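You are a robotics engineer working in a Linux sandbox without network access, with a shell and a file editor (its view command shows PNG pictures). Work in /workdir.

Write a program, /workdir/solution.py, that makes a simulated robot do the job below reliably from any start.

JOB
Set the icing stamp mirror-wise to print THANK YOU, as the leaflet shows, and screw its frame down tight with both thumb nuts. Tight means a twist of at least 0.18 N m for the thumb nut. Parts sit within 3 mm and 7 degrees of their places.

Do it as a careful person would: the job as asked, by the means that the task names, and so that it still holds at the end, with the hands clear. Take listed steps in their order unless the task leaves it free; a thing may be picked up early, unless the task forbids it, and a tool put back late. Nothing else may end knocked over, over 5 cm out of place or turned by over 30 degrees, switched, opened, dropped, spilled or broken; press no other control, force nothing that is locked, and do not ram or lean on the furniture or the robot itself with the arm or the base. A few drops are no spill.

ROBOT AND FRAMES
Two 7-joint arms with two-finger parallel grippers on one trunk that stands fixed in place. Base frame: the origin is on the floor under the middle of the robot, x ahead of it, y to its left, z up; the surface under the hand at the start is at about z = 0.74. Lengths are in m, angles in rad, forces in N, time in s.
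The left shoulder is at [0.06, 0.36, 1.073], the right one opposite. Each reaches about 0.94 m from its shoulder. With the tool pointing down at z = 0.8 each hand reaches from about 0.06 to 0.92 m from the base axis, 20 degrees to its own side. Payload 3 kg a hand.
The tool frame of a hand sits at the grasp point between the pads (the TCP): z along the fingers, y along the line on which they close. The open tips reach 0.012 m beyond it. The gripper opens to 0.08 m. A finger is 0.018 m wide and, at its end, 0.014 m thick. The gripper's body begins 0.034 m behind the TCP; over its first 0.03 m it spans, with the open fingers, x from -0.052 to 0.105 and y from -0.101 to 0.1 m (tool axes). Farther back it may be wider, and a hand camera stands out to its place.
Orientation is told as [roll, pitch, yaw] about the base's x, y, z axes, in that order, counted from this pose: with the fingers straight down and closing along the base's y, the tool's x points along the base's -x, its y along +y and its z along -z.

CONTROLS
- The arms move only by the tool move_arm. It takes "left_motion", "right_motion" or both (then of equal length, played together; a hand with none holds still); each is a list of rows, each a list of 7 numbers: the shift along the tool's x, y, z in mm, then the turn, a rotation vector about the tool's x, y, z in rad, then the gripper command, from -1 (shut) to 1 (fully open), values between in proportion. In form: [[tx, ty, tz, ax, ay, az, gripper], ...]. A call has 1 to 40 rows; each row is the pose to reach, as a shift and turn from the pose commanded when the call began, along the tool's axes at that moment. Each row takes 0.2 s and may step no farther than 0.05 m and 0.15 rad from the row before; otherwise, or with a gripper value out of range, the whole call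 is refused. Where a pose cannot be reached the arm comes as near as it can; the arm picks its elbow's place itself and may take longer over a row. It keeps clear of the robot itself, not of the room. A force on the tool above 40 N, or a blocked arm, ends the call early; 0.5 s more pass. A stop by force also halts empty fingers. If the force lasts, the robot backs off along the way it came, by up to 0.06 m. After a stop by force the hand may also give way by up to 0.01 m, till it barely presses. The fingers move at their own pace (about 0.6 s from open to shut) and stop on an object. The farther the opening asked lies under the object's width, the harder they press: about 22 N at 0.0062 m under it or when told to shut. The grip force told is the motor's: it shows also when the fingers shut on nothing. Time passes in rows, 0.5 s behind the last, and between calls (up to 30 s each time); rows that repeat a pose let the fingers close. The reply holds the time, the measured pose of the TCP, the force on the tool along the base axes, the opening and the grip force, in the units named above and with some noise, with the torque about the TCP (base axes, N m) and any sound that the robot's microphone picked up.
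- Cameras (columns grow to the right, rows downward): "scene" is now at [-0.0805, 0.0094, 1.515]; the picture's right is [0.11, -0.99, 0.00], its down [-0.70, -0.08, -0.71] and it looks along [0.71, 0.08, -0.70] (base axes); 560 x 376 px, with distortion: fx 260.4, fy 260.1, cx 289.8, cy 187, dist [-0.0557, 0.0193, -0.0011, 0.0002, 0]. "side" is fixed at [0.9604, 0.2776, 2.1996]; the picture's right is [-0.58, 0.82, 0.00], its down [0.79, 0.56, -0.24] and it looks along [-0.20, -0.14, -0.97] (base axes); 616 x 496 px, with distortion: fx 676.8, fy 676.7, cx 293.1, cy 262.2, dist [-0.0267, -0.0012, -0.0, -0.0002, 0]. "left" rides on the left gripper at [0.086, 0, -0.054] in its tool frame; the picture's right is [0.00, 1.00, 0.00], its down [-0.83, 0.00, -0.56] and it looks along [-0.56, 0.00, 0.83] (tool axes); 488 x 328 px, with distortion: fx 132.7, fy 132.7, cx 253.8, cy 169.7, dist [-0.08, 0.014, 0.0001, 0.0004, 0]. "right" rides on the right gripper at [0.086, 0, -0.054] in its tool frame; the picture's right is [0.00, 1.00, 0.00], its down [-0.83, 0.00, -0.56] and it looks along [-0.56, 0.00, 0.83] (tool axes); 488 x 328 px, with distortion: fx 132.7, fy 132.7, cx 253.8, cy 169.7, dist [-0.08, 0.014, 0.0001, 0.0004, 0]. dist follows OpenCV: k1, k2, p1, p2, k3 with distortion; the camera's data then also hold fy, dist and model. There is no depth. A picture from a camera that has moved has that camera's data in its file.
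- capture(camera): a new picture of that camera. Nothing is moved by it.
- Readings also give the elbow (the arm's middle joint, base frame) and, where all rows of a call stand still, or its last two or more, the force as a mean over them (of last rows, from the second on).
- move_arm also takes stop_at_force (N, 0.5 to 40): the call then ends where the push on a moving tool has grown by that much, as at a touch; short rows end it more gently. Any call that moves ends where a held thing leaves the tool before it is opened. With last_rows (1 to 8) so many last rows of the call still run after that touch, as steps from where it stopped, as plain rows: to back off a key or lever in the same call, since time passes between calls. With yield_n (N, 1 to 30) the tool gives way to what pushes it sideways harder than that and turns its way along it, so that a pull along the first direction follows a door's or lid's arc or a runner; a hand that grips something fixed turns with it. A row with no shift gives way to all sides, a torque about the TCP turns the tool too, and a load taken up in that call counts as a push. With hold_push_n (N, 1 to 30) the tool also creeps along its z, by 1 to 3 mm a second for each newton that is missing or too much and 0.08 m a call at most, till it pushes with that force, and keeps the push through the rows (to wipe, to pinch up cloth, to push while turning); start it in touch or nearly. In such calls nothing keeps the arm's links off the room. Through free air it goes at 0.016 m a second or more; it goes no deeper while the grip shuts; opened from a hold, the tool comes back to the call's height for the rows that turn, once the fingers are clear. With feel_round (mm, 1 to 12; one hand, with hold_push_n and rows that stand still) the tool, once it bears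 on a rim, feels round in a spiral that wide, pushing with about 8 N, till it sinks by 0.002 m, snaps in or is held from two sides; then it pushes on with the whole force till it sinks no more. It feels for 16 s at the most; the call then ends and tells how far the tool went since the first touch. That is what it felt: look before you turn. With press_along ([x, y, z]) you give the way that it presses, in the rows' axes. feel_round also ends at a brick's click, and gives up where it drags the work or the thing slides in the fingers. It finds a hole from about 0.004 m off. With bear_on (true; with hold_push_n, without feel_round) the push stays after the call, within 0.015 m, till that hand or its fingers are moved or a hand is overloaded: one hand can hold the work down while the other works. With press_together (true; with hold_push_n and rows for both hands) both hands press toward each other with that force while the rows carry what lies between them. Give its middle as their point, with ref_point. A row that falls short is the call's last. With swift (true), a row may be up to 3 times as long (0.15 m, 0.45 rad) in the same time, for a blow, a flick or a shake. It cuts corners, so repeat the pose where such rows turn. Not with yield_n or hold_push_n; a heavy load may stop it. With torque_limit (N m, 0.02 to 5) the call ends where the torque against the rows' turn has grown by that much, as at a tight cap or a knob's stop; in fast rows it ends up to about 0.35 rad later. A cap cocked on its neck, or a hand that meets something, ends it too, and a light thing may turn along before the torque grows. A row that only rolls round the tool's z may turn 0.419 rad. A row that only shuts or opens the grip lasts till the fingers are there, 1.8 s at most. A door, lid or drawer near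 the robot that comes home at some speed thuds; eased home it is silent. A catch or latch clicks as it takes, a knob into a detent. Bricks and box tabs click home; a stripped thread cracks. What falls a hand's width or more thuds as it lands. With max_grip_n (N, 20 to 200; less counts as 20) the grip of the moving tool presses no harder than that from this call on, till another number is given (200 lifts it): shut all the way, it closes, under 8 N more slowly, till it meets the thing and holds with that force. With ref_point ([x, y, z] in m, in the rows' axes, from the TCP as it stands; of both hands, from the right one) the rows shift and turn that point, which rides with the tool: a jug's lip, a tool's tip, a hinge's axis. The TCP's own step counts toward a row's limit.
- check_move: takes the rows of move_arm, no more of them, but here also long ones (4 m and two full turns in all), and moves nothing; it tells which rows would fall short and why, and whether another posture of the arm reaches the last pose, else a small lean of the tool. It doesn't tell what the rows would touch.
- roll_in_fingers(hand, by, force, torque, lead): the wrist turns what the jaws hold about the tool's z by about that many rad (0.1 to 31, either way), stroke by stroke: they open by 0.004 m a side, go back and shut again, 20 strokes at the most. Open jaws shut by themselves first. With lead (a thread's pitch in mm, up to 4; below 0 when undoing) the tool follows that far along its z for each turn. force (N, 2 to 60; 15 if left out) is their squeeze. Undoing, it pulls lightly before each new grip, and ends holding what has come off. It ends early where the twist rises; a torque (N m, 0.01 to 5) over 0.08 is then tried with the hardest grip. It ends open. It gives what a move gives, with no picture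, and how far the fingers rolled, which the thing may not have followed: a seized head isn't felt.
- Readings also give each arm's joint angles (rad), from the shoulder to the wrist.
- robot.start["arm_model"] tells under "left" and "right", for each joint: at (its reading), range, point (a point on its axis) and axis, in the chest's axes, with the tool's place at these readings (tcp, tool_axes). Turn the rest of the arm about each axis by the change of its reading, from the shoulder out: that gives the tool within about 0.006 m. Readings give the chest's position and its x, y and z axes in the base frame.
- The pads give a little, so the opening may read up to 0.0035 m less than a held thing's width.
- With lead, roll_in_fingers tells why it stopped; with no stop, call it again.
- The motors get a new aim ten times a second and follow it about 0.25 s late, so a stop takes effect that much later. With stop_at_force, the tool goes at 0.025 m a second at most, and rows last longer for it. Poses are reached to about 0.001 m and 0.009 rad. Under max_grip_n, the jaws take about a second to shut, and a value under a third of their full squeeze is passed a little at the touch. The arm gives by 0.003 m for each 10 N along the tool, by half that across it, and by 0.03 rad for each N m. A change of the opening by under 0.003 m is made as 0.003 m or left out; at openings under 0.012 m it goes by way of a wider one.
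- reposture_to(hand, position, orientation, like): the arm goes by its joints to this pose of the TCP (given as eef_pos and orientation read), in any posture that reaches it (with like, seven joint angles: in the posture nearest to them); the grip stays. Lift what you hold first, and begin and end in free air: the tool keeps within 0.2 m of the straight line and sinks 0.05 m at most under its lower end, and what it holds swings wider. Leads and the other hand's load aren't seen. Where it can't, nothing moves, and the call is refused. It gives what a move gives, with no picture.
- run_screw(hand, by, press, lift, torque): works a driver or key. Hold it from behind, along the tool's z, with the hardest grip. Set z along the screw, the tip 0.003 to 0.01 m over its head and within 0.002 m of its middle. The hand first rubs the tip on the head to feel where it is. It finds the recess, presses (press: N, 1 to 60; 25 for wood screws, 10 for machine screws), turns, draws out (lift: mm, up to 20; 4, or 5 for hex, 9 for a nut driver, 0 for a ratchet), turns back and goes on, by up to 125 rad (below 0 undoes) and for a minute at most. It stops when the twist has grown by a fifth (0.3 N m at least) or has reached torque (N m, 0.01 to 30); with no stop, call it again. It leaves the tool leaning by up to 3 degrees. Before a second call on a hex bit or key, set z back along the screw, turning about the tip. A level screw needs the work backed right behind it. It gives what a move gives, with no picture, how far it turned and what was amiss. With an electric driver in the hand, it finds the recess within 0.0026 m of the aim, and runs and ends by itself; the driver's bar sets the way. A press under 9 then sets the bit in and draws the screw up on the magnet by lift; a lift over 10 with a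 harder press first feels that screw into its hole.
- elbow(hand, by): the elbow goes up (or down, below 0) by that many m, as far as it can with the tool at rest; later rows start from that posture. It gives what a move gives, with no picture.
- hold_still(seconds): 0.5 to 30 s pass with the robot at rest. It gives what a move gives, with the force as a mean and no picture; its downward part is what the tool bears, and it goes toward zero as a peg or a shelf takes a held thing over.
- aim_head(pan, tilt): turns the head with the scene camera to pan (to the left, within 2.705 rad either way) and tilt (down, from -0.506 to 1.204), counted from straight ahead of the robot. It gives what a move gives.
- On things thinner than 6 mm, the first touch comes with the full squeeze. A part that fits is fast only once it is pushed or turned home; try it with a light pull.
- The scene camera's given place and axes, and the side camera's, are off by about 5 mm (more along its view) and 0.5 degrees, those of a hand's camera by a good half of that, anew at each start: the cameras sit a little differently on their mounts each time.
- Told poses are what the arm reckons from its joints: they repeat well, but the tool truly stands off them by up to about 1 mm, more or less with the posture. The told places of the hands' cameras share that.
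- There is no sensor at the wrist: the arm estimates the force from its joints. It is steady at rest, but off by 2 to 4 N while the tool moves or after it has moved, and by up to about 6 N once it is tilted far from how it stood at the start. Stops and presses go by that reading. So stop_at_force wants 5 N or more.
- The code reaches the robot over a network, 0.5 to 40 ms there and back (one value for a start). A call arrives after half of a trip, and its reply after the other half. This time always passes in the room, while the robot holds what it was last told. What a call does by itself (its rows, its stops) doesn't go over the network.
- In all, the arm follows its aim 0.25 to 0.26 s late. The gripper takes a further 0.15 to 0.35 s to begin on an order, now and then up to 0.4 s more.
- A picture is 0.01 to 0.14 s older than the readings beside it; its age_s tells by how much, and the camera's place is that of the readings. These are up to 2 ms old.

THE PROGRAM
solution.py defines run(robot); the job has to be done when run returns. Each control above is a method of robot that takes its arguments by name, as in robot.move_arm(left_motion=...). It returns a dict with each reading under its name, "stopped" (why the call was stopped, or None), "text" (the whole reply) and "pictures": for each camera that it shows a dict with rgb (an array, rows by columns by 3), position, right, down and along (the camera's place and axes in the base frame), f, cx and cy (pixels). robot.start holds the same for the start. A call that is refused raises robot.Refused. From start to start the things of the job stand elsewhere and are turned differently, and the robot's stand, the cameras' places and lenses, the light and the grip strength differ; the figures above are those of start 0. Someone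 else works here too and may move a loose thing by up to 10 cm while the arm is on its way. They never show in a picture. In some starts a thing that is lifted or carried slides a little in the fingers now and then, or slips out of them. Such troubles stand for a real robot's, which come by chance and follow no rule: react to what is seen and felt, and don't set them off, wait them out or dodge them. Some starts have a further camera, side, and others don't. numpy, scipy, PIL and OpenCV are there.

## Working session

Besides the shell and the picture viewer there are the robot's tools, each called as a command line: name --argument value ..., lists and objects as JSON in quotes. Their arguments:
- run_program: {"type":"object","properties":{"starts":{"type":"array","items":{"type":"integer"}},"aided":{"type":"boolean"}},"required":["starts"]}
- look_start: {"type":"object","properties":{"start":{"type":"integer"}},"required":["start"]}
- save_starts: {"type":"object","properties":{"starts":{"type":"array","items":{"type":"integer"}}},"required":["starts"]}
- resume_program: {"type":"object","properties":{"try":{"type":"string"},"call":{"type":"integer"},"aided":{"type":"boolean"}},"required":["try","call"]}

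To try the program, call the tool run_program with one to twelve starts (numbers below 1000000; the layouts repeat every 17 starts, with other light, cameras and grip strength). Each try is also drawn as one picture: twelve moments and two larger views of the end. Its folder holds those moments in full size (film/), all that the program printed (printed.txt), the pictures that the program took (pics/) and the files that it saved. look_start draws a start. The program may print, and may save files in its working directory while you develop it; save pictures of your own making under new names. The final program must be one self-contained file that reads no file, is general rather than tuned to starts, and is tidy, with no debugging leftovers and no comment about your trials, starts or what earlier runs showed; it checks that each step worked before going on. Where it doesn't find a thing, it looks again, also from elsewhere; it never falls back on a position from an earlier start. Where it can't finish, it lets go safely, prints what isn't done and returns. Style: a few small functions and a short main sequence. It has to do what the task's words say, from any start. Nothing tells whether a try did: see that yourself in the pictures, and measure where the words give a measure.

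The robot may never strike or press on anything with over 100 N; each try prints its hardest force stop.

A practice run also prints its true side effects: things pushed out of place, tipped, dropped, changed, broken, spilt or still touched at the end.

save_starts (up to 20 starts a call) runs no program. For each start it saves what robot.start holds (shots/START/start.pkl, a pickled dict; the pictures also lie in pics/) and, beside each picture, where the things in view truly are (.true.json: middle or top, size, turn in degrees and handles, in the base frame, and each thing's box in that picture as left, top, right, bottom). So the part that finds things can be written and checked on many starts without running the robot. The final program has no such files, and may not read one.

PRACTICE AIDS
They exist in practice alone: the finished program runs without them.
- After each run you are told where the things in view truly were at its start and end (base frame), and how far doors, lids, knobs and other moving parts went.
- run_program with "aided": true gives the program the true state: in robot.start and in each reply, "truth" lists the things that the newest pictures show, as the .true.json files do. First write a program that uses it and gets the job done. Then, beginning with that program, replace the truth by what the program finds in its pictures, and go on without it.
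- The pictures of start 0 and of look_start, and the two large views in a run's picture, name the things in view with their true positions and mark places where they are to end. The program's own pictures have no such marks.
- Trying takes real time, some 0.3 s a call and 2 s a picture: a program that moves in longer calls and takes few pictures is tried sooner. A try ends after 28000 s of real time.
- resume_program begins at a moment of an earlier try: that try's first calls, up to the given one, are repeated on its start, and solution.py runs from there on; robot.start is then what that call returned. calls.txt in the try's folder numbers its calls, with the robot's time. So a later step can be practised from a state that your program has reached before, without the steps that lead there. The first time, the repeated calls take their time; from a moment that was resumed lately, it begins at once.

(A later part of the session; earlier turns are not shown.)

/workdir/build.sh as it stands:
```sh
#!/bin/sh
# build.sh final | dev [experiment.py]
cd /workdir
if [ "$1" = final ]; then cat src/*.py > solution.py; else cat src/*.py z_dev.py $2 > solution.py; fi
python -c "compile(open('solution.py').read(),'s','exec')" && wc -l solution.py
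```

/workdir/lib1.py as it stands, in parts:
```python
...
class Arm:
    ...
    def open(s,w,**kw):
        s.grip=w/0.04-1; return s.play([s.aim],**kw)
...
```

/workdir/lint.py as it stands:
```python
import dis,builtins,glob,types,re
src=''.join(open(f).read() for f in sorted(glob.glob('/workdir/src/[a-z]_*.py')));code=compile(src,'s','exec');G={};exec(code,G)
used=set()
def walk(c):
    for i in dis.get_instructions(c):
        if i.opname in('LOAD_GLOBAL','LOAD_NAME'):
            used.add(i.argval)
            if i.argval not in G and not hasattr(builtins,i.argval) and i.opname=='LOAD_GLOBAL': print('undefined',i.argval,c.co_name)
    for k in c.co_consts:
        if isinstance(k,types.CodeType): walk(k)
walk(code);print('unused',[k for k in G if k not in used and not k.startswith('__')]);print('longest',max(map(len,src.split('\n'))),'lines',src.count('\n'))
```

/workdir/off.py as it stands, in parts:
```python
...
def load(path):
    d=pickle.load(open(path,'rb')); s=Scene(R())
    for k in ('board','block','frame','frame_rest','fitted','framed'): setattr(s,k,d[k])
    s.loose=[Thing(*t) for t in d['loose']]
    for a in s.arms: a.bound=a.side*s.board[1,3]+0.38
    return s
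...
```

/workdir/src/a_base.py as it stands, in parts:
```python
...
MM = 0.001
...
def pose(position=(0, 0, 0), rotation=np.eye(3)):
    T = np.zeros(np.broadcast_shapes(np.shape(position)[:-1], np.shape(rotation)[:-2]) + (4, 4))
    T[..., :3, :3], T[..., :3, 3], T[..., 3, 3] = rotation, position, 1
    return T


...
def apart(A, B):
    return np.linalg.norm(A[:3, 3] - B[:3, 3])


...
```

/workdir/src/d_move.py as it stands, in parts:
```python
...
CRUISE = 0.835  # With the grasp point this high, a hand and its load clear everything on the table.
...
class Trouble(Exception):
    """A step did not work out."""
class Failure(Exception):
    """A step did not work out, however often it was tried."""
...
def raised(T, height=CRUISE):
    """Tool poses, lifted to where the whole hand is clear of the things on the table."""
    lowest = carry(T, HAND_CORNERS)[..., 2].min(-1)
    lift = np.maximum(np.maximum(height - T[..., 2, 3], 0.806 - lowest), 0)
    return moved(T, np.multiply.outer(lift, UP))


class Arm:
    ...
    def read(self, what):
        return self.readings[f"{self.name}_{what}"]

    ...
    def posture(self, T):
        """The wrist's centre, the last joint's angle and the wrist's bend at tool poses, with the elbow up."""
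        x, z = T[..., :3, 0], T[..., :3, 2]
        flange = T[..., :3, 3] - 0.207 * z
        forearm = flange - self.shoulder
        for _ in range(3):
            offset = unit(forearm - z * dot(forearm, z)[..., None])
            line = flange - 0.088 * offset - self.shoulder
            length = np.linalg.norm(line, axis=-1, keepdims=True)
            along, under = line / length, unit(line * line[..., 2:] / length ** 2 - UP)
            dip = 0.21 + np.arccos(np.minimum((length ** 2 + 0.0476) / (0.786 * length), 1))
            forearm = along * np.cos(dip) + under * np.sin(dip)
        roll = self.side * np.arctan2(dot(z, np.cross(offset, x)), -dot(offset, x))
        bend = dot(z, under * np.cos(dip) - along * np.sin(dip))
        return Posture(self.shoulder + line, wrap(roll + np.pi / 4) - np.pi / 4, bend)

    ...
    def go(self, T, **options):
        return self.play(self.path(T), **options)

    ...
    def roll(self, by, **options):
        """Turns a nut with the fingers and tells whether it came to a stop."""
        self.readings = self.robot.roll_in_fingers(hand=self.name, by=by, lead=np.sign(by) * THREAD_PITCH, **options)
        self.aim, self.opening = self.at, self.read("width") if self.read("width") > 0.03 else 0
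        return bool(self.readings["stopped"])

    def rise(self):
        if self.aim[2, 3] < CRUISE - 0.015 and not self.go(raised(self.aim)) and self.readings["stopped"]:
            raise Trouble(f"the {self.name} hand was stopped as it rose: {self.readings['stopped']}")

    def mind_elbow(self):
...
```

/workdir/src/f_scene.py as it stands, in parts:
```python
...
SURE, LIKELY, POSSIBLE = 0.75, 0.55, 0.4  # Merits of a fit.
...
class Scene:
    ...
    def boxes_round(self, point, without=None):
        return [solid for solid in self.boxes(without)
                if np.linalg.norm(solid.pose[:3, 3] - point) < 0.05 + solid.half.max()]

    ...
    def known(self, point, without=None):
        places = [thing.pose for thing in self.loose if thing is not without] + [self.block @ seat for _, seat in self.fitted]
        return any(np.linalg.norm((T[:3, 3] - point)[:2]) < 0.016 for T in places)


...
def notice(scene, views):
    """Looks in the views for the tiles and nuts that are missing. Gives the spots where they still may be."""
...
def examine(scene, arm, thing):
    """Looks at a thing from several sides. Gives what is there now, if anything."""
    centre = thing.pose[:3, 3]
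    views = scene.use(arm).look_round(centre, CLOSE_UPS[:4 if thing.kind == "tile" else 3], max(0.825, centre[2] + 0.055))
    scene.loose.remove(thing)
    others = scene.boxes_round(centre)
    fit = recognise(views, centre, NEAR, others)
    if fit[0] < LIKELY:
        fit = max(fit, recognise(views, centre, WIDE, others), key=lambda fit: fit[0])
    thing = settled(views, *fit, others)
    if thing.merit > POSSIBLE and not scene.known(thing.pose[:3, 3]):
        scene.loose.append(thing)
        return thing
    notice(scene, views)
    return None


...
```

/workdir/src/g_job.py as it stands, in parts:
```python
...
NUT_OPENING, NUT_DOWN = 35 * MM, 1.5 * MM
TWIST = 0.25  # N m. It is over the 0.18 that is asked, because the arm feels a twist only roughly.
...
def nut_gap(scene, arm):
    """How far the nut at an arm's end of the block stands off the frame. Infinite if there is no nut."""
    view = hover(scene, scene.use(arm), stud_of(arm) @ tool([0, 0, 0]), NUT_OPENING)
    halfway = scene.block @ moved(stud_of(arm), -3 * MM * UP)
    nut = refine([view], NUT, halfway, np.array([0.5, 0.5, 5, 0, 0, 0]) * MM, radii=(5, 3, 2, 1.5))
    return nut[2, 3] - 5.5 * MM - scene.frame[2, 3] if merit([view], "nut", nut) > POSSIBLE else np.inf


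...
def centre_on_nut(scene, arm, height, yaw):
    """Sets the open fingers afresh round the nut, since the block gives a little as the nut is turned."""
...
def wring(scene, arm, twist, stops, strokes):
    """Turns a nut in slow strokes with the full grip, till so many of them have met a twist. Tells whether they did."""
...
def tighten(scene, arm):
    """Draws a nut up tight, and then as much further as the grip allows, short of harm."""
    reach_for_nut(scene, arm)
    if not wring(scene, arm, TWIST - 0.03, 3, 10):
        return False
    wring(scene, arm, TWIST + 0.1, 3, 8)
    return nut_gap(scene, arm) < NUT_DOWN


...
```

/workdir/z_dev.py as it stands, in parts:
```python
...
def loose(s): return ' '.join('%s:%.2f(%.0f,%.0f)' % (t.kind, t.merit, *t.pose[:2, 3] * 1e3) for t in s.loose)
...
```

```bash
cd /workdir && ls runs | tail -12 && ls runs/032_start43 | head -30 && grep -n "loose\|TROUBLE\|noticed\|examine" runs/032_start43/log.txt | cut -c1-330 | tail -50
```

```text
029_start4
029_start5
029_start6
029_start7
030_start0
031_start0
032_start0
032_start28
032_start30
032_start31
032_start33
032_start43
calls.txt
film
film.png
log.txt
pics
printed.txt
solution.py
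state_106.pkl
state_151.pkl
state_178.pkl
state_209.pkl
state_242.pkl
state_276.pkl
state_315.pkl
state_343.pkl
state_378.pkl
state_385.pkl
state_409.pkl
state_440.pkl
state_460.pkl
state_489.pkl
state_519.pkl
state_562.pkl
state_597.pkl
state_641.pkl
state_667.pkl
state_695.pkl
state_780.pkl
state_855.pkl
state_882.pkl
11:[106 136s] loose H:0.80(832,71) nut:0.87(833,-10) A:1.07(796,-146) tile:0.47(707,324) T:0.60(839,175) nut:0.85(750,250) U:0.90(769,-228) heart:1.17(759,-57) heart:1.07(671,255) tile:0.44(881,345) tile:0.20(576,305) tile:0.13(907,-140) tile:0.10(894,-112) tile:0.08(529,-200) tile:0.07(921,-161) tile:0.06(535,410) tile:0.05(922
13:[128 200s] examine left tile -> K 1.06 (707.0 323.7 762.0 yaw -154.3 tilt 0.0) TRUE letter k tile d=[-0.   1.3  2. ] yaw -154.0 tilt 0
24:[166 256s] examine left tile -> tile 0.58 (878.9 345.3 750.6 yaw -109.8 tilt 174.4) TRUE letter n tile d=[ 4.1 -0.3  0.4] yaw -111.0 tilt 102
33:[194 306s] examine left tile -> tile 0.87 (638.8 343.9 766.2 yaw -45.2 tilt 177.5) TRUE letter n tile d=[ 1.2  0.1 -2.2] yaw -45.0 tilt 180
46:[231 369s] examine left tile -> tile 0.68 (634.2 341.1 764.0 yaw -67.7 tilt 102.0) TRUE letter n tile d=[-1.2 -0.1 -1. ] yaw 112.0 tilt 102
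52:[261 418s] examine left tile -> tile 0.70 (635.6 341.9 763.9 yaw -179.5 tilt 101.6) TRUE letter n tile d=[ 0.4 -0.9 -0.9] yaw 180.0 tilt 102
58:[297 482s] examine left tile -> N 0.95 (640.9 339.7 762.0 yaw 66.7 tilt 0.0) TRUE letter n tile d=[0.1 0.3 2. ] yaw 67.0 tilt 0
69:[327 526s] examine right A -> A 1.18 (796.7 -146.2 762.0 yaw -114.8 tilt 0.0) TRUE letter a tile d=[-0.7  0.2  2. ] yaw -114.0 tilt 0
75:[359 578s] examine left A -> A 1.16 (575.3 -65.5 762.0 yaw -44.7 tilt 0.0) TRUE letter a tile d=[0.7 0.5 2. ] yaw -45.0 tilt 0
86:[385 615s] examine left A -> A 1.14 (771.4 95.1 781.4 yaw -90.2 tilt 0.0) TRUE letter a tile d=[0.6 0.9 2.6] yaw -90.0 tilt 0
88:[393 626s] examine left H -> H 1.08 (830.5 70.9 762.0 yaw 42.3 tilt 0.0) TRUE letter h tile d=[0.5 0.1 2. ] yaw -138.0 tilt 0
94:[420 672s] examine left H -> H 1.08 (636.9 344.2 762.0 yaw -68.8 tilt 0.0) TRUE letter h tile d=[1.1 0.8 2. ] yaw 111.0 tilt 0
105:[447 709s] examine left T -> T 1.08 (838.8 174.7 762.0 yaw -171.0 tilt 0.0) TRUE letter t tile d=[0.2 0.3 2. ] yaw -172.0 tilt 0
113:[470 746s] examine left T -> T 0.94 (635.8 341.1 762.0 yaw -178.9 tilt 0.0) TRUE letter t tile d=[0.2 0.9 2. ] yaw -179.0 tilt 0
124:[498 781s] examine left heart -> heart 1.29 (671.8 253.9 762.0 yaw 64.0 tilt 0.0) TRUE heart tile d=[0.2 1.1 2. ] yaw 64.0 tilt 0
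135:[539 838s] examine right U -> U 1.09 (769.5 -227.5 750.0 yaw 169.3 tilt 0.0) TRUE letter u tile d=[-0.5  0.5  2. ] yaw 170.0 tilt 0
141:[577 896s] examine left U -> U 1.04 (575.4 -65.1 762.0 yaw -44.6 tilt 0.0) TRUE letter u tile d=[0.6 0.1 2. ] yaw -44.0 tilt 0
152:[616 950s] examine left tile -> O 1.09 (573.8 304.0 762.0 yaw -178.4 tilt 0.0) TRUE letter o tile d=[0.2 1.  2. ] yaw -179.0 tilt 0
163:[658 1015s] examine right tile -> tile 0.71 (895.3 -130.3 753.8 yaw 174.4 tilt 156.8) TRUE letter y tile d=[-1.3  1.3 -1.8] yaw 174.0 tilt 155
166:[658 1015s] TROUBLE in handle the Y lies where it cannot be gripped
174:[685 1061s] examine right tile -> tile 0.71 (895.2 -130.8 753.2 yaw 175.4 tilt 159.4) TRUE letter y tile d=[-1.2  1.8 -1.2] yaw 174.0 tilt 155
177:[685 1061s] TROUBLE in handle the Y lies where it cannot be gripped
185:[711 1105s] examine right tile -> tile 0.71 (895.3 -130.4 753.8 yaw -6.2 tilt 158.7) TRUE letter y tile d=[-1.3  1.4 -1.8] yaw 174.0 tilt 155
188:[711 1105s] TROUBLE in handle the Y lies where it cannot be gripped
198:[780 1190s] loose nut:0.87(833,-10) nut:0.85(750,250) heart:1.17(759,-57) tile:0.20(940,-73) tile:0.13(939,-49) tile:0.10(939,52) tile:0.08(906,-142) tile:0.07(894,-113) tile:0.06(849,-205) tile:0.05(943,91) tile:0.04(531,392)
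200:[797 1251s] noticed nut:0.87(833,-10) nut:0.85(750,250) heart:1.17(759,-57) tile:0.13(939,-49) tile:0.10(939,52) tile:0.08(906,-142) tile:0.07(894,-113) tile:0.06(849,-205) tile:0.05(943,91) tile:0.04(531,392)
201:[797 1251s] examine right tile -> nothing TRUE letter y tile d=[-46.  -56.5  -5. ] yaw 174.0 tilt 155
202:[809 1277s] noticed nut:0.87(833,-10) nut:0.85(750,250) heart:1.17(759,-57) tile:0.10(939,52) tile:0.08(906,-142) tile:0.07(894,-113) tile:0.06(849,-205) tile:0.05(943,91) tile:0.04(531,392)
203:[809 1277s] examine right tile -> nothing TRUE letter y tile d=[-44.5 -80.5  -5. ] yaw 174.0 tilt 155
204:[828 1333s] noticed nut:0.87(833,-10) nut:0.85(750,250) heart:1.17(759,-57) tile:0.08(906,-142) tile:0.07(894,-113) tile:0.06(849,-205) tile:0.05(943,91) tile:0.04(531,392)
205:[828 1333s] examine left tile -> nothing TRUE thumb nut d=[-106.5  -62.     0. ] yaw 170.0 tilt 0
206:[845 1392s] examine right tile -> tile 0.73 (895.2 -130.2 753.6 yaw -5.2 tilt 156.2) TRUE letter y tile d=[-1.2  1.2 -1.6] yaw 174.0 tilt 155
209:[845 1392s] TROUBLE in handle the Y lies where it cannot be gripped
217:[871 1436s] examine right tile -> tile 0.68 (895.2 -130.4 753.8 yaw -6.1 tilt 157.6) TRUE letter y tile d=[-1.2  1.4 -1.8] yaw 174.0 tilt 155
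220:[871 1436s] TROUBLE in handle the Y lies where it cannot be gripped
228:[898 1480s] examine right tile -> tile 0.66 (895.5 -130.4 753.5 yaw -7.2 tilt 157.4) TRUE letter y tile d=[-1.5  1.4 -1.5] yaw 174.0 tilt 155
231:[898 1480s] TROUBLE in handle the Y lies where it cannot be gripped
241:[960 1559s] loose nut:0.87(833,-10) nut:0.85(750,250) heart:1.17(759,-57) tile:0.20(939,-73) tile:0.13(957,103) tile:0.10(943,53) tile:0.08(906,-142) tile:0.07(895,-113) tile:0.06(705,203) tile:0.05(942,188) tile:0.04(849,-205)
243:[975 1617s] noticed nut:0.87(833,-10) nut:0.85(750,250) heart:1.17(759,-57) tile:0.13(957,103) tile:0.10(943,53) tile:0.08(906,-142) tile:0.07(895,-113) tile:0.06(705,203) tile:0.05(942,188) tile:0.04(849,-205)
244:[975 1617s] examine right tile -> nothing TRUE letter y tile d=[-44.5 -56.5  -5. ] yaw 174.0 tilt 155
245:[996 1662s] noticed nut:0.87(833,-10) nut:0.85(750,250) heart:1.17(759,-57) tile:0.10(943,53) tile:0.08(906,-142) tile:0.07(895,-113) tile:0.06(705,203) tile:0.05(942,188) tile:0.04(849,-205)
246:[996 1662s] examine left tile -> nothing TRUE thumb nut d=[-124.5 -113.     0. ] yaw 170.0 tilt 0
247:[1009 1708s] noticed nut:0.87(833,-10) nut:0.85(750,250) heart:1.17(759,-57) tile:0.08(906,-142) tile:0.07(895,-113) tile:0.06(705,203) tile:0.05(942,188) tile:0.04(849,-205)
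248:[1009 1708s] examine left tile -> nothing TRUE thumb nut d=[-111.   -63.5    0. ] yaw 170.0 tilt 0
249:[1027 1762s] examine right tile -> tile 0.66 (895.1 -130.2 752.7 yaw 174.5 tilt 159.1) TRUE letter y tile d=[-1.1  1.2 -0.7] yaw 174.0 tilt 155
252:[1027 1762s] TROUBLE in handle the Y lies where it cannot be gripped
```

```bash
cd /workdir && cat nutlog.py; for r in runs/029_* runs/032_*; do echo $r $(tail -1 $r/printed.txt | cut -c1-60); grep -n "wring\|torque\|twist" $r/log.txt | cut -c1-110 | awk '{ if ($0 ~ /wring/) {printf "  %s\n", $0} }' ; done | head -80
```

```text
import re,sys
for d in sys.argv[1:]:
    out=[];on=0;side=None
    for l in open(d+'/log.txt'):
        m=re.search(r'STATE (screw_on|tighten)(left|right)',l)
        if m: on=1;side=m[2];out.append('\n '+m[1]+' '+side+':');continue
        if not on: continue
        if '   true (' in l:
            L=eval(l[l.index(') [')+2:]);b=L[0];n=[x for x in L[1:] if 0.78<x[1][2]<0.8 and (x[1][1]>b[1][1])==(side=='left')]
            if n:
                v='%d'%((n[0][0]-b[0])%360)
                if out[-1]!=v: out.append(v)
        elif 'roll_in_fingers' in l: out.append('R%s%s'%(re.search(r'rolled: ([-\d.]+)',l)[1],'T' if 'rose to' in l else 'S'+re.search(r'about ([\d.]+)',l)[1] if 'too hard' in l else '!' if 'stopped' in l else ''))
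        elif ' wring' in l: out.append('W'+re.search(r'\(([\d.]+)',l)[1]+l.split()[-1][0])
        elif 'torque grew' in l: out.append('s'+re.search(r'row (\d+)',l)[1])
        elif 'TROUBLE' in l: out.append('TROUBLE')
        elif ' gap ' in l: out.append('gap'+l.split()[4][:4])
    print(d,*out)
runs/029_start0 grip 22.5 elbow 0.4979 troubles 14
runs/029_start2 grip 32.6 elbow 0.4241 troubles 0
  257:[694 1291s]  wring (0.22, 3, 10) True
  267:[717 1312s]  wring (0.35, 3, 12) True
  288:[752 1355s]  wring (0.22, 3, 10) True
  300:[774 1387s]  wring (0.35, 3, 12) True
runs/029_start4 grip 43.1 elbow 0.426 troubles 2
  366:[954 1708s]  wring (0.22, 3, 10) True
  376:[972 1729s]  wring (0.35, 3, 12) True
  397:[1008 1771s]  wring (0.22, 3, 10) True
  407:[1027 1792s]  wring (0.35, 3, 12) True
runs/029_start5 grip 22.8 elbow 0.5191 troubles 1
  332:[810 1480s]  wring (0.22, 3, 10) True
  344:[838 1516s]  wring (0.35, 3, 12) True
  365:[875 1560s]  wring (0.22, 3, 10) True
  379:[902 1598s]  wring (0.35, 3, 12) True
runs/029_start6 grip 45.9 elbow 0.413 troubles 0
  264:[744 1395s]  wring (0.22, 3, 10) True
  274:[762 1412s]  wring (0.35, 3, 12) True
  295:[800 1455s]  wring (0.22, 3, 10) True
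  305:[821 1475s]  wring (0.35, 3, 12) True
runs/029_start7 grip 28.9 elbow 0.5291 troubles 0
  329:[878 1777s]  wring (0.22, 3, 10) True
  341:[906 1817s]  wring (0.35, 3, 12) True
  362:[939 1862s]  wring (0.22, 3, 10) True
  372:[958 1887s]  wring (0.35, 3, 12) True
runs/032_start0 grip 22.8 elbow 0.446 troubles 1
  291:[858 1591s]  wring (0.22, 3, 10) True
  308:[902 1671s]  wring (0.35, 3, 8) False
  331:[949 1733s]  wring (0.22, 3, 10) True
  349:[996 1806s]  wring (0.35, 3, 8) True
runs/032_start28 grip 22.7 elbow 0.4692 troubles 0
  311:[984 1778s]  wring (0.22, 3, 10) True
  331:[1035 1858s]  wring (0.35, 3, 8) True
  352:[1076 1904s]  wring (0.22, 3, 10) True
  368:[1111 1963s]  wring (0.35, 3, 8) True
runs/032_start30 grip 38.7 elbow 0.4711 troubles 4
  362:[960 1692s]  wring (0.22, 3, 10) True
  372:[977 1712s]  wring (0.35, 3, 8) True
  393:[1011 1754s]  wring (0.22, 3, 10) True
  403:[1029 1773s]  wring (0.35, 3, 8) True
runs/032_start31 grip 38.0 elbow 0.4321 troubles 2
  309:[877 1639s]  wring (0.22, 3, 10) True
  319:[894 1661s]  wring (0.35, 3, 8) True
  340:[932 1705s]  wring (0.22, 3, 10) True
  350:[950 1724s]  wring (0.35, 3, 8) True
runs/032_start33 grip 43.9 elbow 0.4301 troubles 1
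  318:[1005 1741s]  wring (0.22, 3, 10) True
  328:[1020 1759s]  wring (0.35, 3, 8) True
  349:[1061 1805s]  wring (0.22, 3, 10) True
  359:[1080 1822s]  wring (0.35, 3, 8) True
runs/032_start43 grip 40.8 elbow 0.45 troubles 7
```

```bash
cd /workdir && python nutlog.py runs/029_start[2457] runs/032_start{0,28,30,31,33}; sed -n 300,312p runs/032_start28/log.txt | cut -c1-260
```

```text
runs/029_start2 
 screw_on left: gapinf 76 R19.548 33 R18.71T 43 gap-1.7 
 screw_on right: gapinf 230 R16.581 355 R16.232 138 R4.887T 203 gap-2.1 
 tighten left: 44 s7 44 s7 44 s7 W0.22T 43 s7 41 s8 38 s8 W0.35T 36 gap-1.4 
 tighten right: 204 203 s7 206 s7 207 s8 W0.22T 208 s13 200 s14 198 189 s7 W0.35T 188 gap-2.3
runs/029_start4 
 screw_on left: gapinf 24 R16.581 152 R16.581 283 R4.677T 353 gap-1.7 
 screw_on right: gapinf 76 R16.406 214 R17.104 317 R4.433T 57 gap-1.5 
 tighten left: 353 354 s7 355 s8 356 s8 W0.22T 358 s18 338 s8 338 s8 W0.35T 337 gap-1.4 
 tighten right: 57 56 s7 56 s8 56 s7 W0.22T 58 s15 46 s7 44 s11 W0.35T 30 gap-1.6
runs/029_start5 
 screw_on left: gapinf 105 R16.598 232 R19.74 175 R1.396T 73 gap-2.2 
 screw_on right: gapinf 337 R17.279 72 R17.279 164 R3.421T 311 gap-1.5 
 tighten left: 73 s8 73 s8 73 s7 W0.22T 73 s8 72 s17 71 s8 W0.35T 71 gap-2.2 
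 tighten right: 311 s7 310 s7 309 s7 W0.22T 309 307 s8 307 s8 307 306 s8 W0.35T 306 gap-1.4
runs/029_start7 
 screw_on left: gapinf 97 98 R16.581 232 R19.722 176 R16.581 67 R13.509T 58 gap-1.7 
 screw_on right: gapinf 326 327 R15.533 156 R15.882 327 R9.023T 307 gap-1.3 
 tighten left: 59 s11 58 s9 59 s9 W0.22T 59 58 s12 58 s12 57 s13 W0.35T 57 gap-1.9 
 tighten right: 307 308 s8 308 s8 308 s9 W0.22T 307 s10 306 s15 293 s16 W0.35T 292 gap-1.4
runs/032_start0 
 screw_on left: gapinf 57 R19.722 7 R18.431T TROUBLE 25 
 screw_on left: 25 gap-1.4 25 R7.749T 21 gap-1.5 
 screw_on right: gapinf 168 R14.905 32 R13.038 8 R9.809T 147 gap-1.4 
 tighten left: 22 21 s13 21 s14 21 s14 W0.22T 21 20 19 18 17 W0.35F 15 gap-1.5 
 tighten right: 146 147 s12 147 s12 146 145 s13 W0.22T 145 144 143 s13 143 s14 142 s15 W0.35T 141 gap-2.0
runs/032_start28 
 screw_on left: gapinf 335 336 R19.548 299 R19.548 262 R3.403T 243 gap-1.2 
 screw_on right: gapinf 42 R14.923 270 R12.078 298 R11.467T 18 gap-1.2 
 tighten left: 243 s20 242 s10 242 s10 W0.22T 242 240 239 238 s13 238 s13 238 237 s14 W0.35T 237 gap-1.6 
 tighten right: 18 s8 18 s8 17 s8 W0.22T 17 15 14 s9 13 12 s21 11 s10 W0.35T 11 gap-1.6
runs/032_start30 
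 screw_on left: gapinf 87 R16.406 225 R19.722 173 R2.81T 52 gap-1.6 
 screw_on right: gapinf 221 222 R11.432 288 R13.718 219 R11.519 284 R1.553T 203 gap-1.4 
 tighten left: 52 s8 53 s7 54 s7 W0.22T 56 s10 56 s12 52 s8 W0.35T 53 gap-1.5 
 tighten right: 203 202 s7 201 s7 200 s7 W0.22T 197 s10 185 s9 184 s8 W0.35T 184 gap-1.6
runs/032_start31 
 screw_on left: gapinf 67 R19.548 30 R19.548 39 R4.416T 34 gap-1.5 
 screw_on right: gapinf 17 16 R15.533 206 R16.581 331 R6.213T 351 gap-1.4 
 tighten left: 33 34 s10 31 s10 32 s8 W0.22T 33 s9 33 s12 28 s13 W0.35T 24 gap-1.5 
 tighten right: 351 s8 346 s7 344 s8 W0.22T 342 s8 342 s8 341 s11 W0.35T 332 gap-1.5
runs/032_start33 
 screw_on left: gapinf 284 R16.598 55 R16.598 177 R4.677T 252 gap-1.6 
 screw_on right: gapinf 285 R17.279 17 R17.279 108 R4.032T 264 gap-1.4 
 tighten left: 252 253 s7 252 s7 251 s7 W0.22T 251 s8 248 s9 248 s13 W0.35T 238 gap-1.6 
 tighten right: 264 s7 261 s7 257 s7 W0.22T 255 s8 250 s8 250 s8 W0.35T 251 gap-1.5
[962 1749s]    true (770.7 87.9 776.6 yaw -91.1 tilt 0.0) [(-91.0, [0.771, 0.089, 0.771]), (152.0, [0.772, 0.183, 0.785]), (-73.0, [0.769, -0.005, 0.785])]
[963 1751s]   go True (772.6 181.9 797.4 yaw -1.1 lean 0) err [-0.26  0.54  0.9 ] F [-2.9, 0.7, -0.5]
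[966 1753s]   locate STAMP 1 0.78 moved [0.14 0.02 0.  ] 0.11
[966 1753s]    true (770.9 87.9 776.6 yaw -91.0 tilt 0.0) [(-91.0, [0.771, 0.089, 0.771]), (152.0, [0.772, 0.183, 0.785]), (-73.0, [0.769, -0.005, 0.785])]
[971 1763s]     move_arm ['stopped in row 20 (left hand): the torque grew by the amount asked; the commanded pose is now the measured one']
[975 1766s]   locate STAMP 1 0.79 moved [ 2.43 -1.03  0.  ] -1.13
[975 1766s]    true (773.3 86.9 776.6 yaw -92.1 tilt 0.0) [(-92.0, [0.773, 0.088, 0.771]), (150.0, [0.776, 0.182, 0.785]), (-74.0, [0.77, -0.006, 0.785])]
[977 1770s]     move_arm ['stopped in row 10 (left hand): the torque grew by the amount asked; the commanded pose is now the measured one']
[981 1772s]   locate STAMP 1 0.76 moved [ 0.59 -0.36  0.  ] -0.32
[981 1772s]    true (773.9 86.5 776.6 yaw -92.4 tilt 0.0) [(-92.0, [0.774, 0.087, 0.771]), (150.0, [0.778, 0.181, 0.785]), (-74.0, [0.77, -0.007, 0.785])]
[983 1777s]     move_arm ['stopped in row 10 (left hand): the torque grew by the amount asked; the commanded pose is now the measured one']
[984 1778s]  wring (0.22, 3, 10) True
[987 1780s]   locate STAMP 1 0.80 moved [ 0.45 -0.26  0.  ] -0.29
```

```bash
cd /workdir && cp -r src src_bak4 && python - <<'E'
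import re
def sub(path, a, b):
    s=open(path).read(); assert s.count(a)==1, (path,a); open(path,'w').write(s.replace(a,b))
sub('src/d_move.py','''        if self.aim[2, 3] < CRUISE - 0.015 and not self.go(raised(self.aim)) and self.readings["stopped"]:
            raise Trouble(f"the {self.name} hand was stopped as it rose: {self.readings['stopped']}")
''','''        if self.aim[2, 3] < CRUISE - 0.015:
            if not self.go(raised(self.aim)) and self.readings["stopped"]:
                raise Trouble(f"the {self.name} hand was stopped as it rose: {self.readings['stopped']}")
            if apart(self.aim, self.at) > 2 * MM:
                self.aim = self.at
''')
sub('src/f_scene.py','''    scene.loose.remove(thing)
    others = scene.boxes_round(centre)
''','''    unclear = [other for other in scene.loose if other is not thing and other.merit < POSSIBLE and apart(other.pose, thing.pose) < 0.045]
    scene.loose = [other for other in scene.loose if other not in (thing, *unclear)]
    others = scene.boxes_round(centre)
''')
sub('src/f_scene.py','''    if thing.merit > POSSIBLE and not scene.known(thing.pose[:3, 3]):
        scene.loose.append(thing)
        return thing
    notice(scene, views)
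    return None
''','''    found = thing.merit > POSSIBLE and not scene.known(thing.pose[:3, 3])
    if found:
        scene.loose.append(thing)
    if unclear or not found:
        notice(scene, views)
    return thing if found else None
''')
sub('src/g_job.py','''    if not wring(scene, arm, TWIST - 0.03, 3, 10):
        return False
    wring(scene, arm, TWIST + 0.1, 3, 8)
    return nut_gap(scene, arm) < NUT_DOWN
''','''    for _ in range(3):
        if wring(scene, arm, TWIST - 0.04, 3, 6):
            wring(scene, arm, TWIST + 0.1, 3, 6)
            return nut_gap(scene, arm) < NUT_DOWN
        centre_on_nut(scene, arm, 21 * MM, 0)
        arm.roll(20, torque=TWIST)
    raise Failure(f"the {arm.name} nut does not feel tight")
''')
E
python lint.py; cat off.py | head -3; cat t15.py | head -30; sed -n 160,170p runs/032_start43/log.txt | cut -c1-250
```

```text
unused ['run']
longest 138 lines 1474
"""offline scene from a state pickle"""
import pickle, sys, types, glob
src=''.join(open(f).read() for f in sorted(glob.glob('/workdir/src/*.py')))
from off import *
s=load('runs/032_start43/state_667.pkl')
print([(t.kind,round(t.merit,2),(t.pose[:3,3]*1e3).round()) for t in s.loose])
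t=max([t for t in s.loose if t.kind=='tile'],key=lambda t:t.merit); print(t.pose)
for clean in (0,1):
  if clean: s.loose=[o for o in s.loose if o.merit>0.3]
  rel=s.relief(t); g=grasps_of(t,rel); arm=s.arms[1]
  st=arm.strain(g.tool); P=arm.posture(g.tool); cl=rel.clash(g.tool,g.opening)
  tot=g.cost+10*st
  for k in np.argsort(tot)[:5]: print(ftool(g.tool[k]),'cost %.1f clash %.1f strain %.1f over %.1f wz %.3f roll %.2f bend %.2f'%(g.cost[k],cl[k],st[k],arm.overreach(P.wrist[k])*1e3,P.wrist[k][2],P.roll[k],P.bend[k]),g.width[k])
  print(len(tot), g.cost.min())
[641 985s]    looks O 0.58
[641 985s]  check True (0.1 -22.2 5.4 yaw 1.3 tilt 0.0) TRUE letter o tile d=[0.5 0.2 2. ] yaw -90.0 tilt 0
[641 985s] STATE bring Y
[658 1015s] examine right tile -> tile 0.71 (895.3 -130.3 753.8 yaw 174.4 tilt 156.8) TRUE letter y tile d=[-1.3  1.3 -1.8] yaw 174.0 tilt 155
[658 1015s]  fitting cost 3918.5
[658 1015s]  regrasp cost 232.0 right (576.0 330.1 772.8 yaw -90.0 lean 48)
[658 1015s] TROUBLE in handle the Y lies where it cannot be gripped
[658 1015s] let_go right False
[658 1015s] let_go left False
[667 1032s]   locate BOARD 2 0.92 moved [ 3.18 -1.76  0.  ] -0.10
[667 1032s]  spot_frame (595.9 95.3 767.0 yaw -90.2 tilt 0.0) 0.95 stamp frame [0.595, 0.096, 0.771] yaw -90.0 tilt 0;
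```

```bash
cd /workdir && ls shots | tr '\n' ' '; python - <<'E'
import json,glob
for s in sorted(glob.glob('shots/*'),key=lambda p:int(p.split('/')[1])):
    T={}
    for f in glob.glob(s+'/**/*.true.json',recursive=True):
        d=json.load(open(f))
        L=d if isinstance(d,list) else d.get('things',d)
        for t in L:
            if isinstance(t,dict) and ('tile' in t['name'] or 'nut' in t['name']): T[t['name']+str(t['centre'])]=t
    print(s,len(T),'xmax %.3f'%max(t['centre'][0] for t in T.values()),[ (t['name'][:8],t['centre'],t['tilt']) for t in T.values() if t['tilt']>5 or t['centre'][2]<0.755])
E
```

```text
0 1 10 11 12 13 14 15 16 2 3 4 5 6 7 8 9 shots/0 12 xmax 0.856 [('letter h', [0.524, 0.017, 0.75], 90), ('letter u', [0.751, -0.197, 0.758], 33)]
shots/1 12 xmax 0.892 [('letter a', [0.892, -0.301, 0.751], 102), ('letter n', [0.887, 0.124, 0.752], 0), ('heart ti', [0.527, -0.27, 0.752], 0), ('thumb nu', [0.8, -0.361, 0.754], 53)]
shots/2 12 xmax 0.852 [('letter a', [0.529, -0.082, 0.758], 36)]
shots/3 12 xmax 0.901 [('letter t', [0.901, 0.339, 0.75], 90), ('letter u', [0.77, -0.269, 0.752], 0)]
shots/4 12 xmax 0.886 [('letter a', [0.874, -0.323, 0.75], 90), ('heart ti', [0.672, -0.316, 0.758], 34), ('letter o', [0.554, 0.308, 0.757], 36), ('heart ti', [0.886, -0.052, 0.756], 34)]
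shots/5 12 xmax 0.889 [('letter h', [0.889, -0.161, 0.757], 36), ('letter k', [0.605, 0.337, 0.75], 90), ('thumb nu', [0.528, -0.124, 0.745], 0)]
shots/6 12 xmax 0.881 [('letter o', [0.881, 0.284, 0.751], 102)]
shots/7 12 xmax 0.893 [('letter t', [0.893, 0.255, 0.751], 102), ('heart ti', [0.604, -0.238, 0.752], 180)]
shots/8 12 xmax 0.897 [('letter k', [0.897, 0.225, 0.75], 90), ('letter y', [0.526, 0.05, 0.752], 0), ('letter u', [0.747, -0.293, 0.752], 0)]
shots/9 12 xmax 0.894 [('letter n', [0.883, 0.345, 0.751], 102), ('letter y', [0.894, -0.129, 0.752], 155), ('letter u', [0.769, -0.227, 0.752], 0)]
shots/10 12 xmax 0.891 [('letter a', [0.891, -0.163, 0.75], 90), ('letter u', [0.697, -0.335, 0.752], 0)]
shots/11 12 xmax 0.859 [('letter t', [0.521, 0.373, 0.751], 102), ('letter y', [0.519, 0.149, 0.75], 90), ('letter o', [0.838, 0.401, 0.758], 33), ('thumb nu', [0.535, -0.072, 0.753], 49)]
shots/12 12 xmax 0.860 [('letter h', [0.838, -0.317, 0.751], 102)]
shots/13 12 xmax 0.856 [('letter o', [0.62, 0.432, 0.751], 102), ('letter u', [0.727, -0.232, 0.752], 0)]
shots/14 12 xmax 0.873 [('letter u', [0.695, -0.206, 0.758], 36), ('thumb nu', [0.552, 0.256, 0.753], 49)]
shots/15 12 xmax 0.860 [('letter u', [0.728, -0.326, 0.752], 0)]
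shots/16 12 xmax 0.870 [('letter h', [0.851, -0.393, 0.751], 102), ('heart ti', [0.778, 0.269, 0.75], 90)]
```

```bash
cd /workdir && ./build.sh dev
```

```text
1590 solution.py
```

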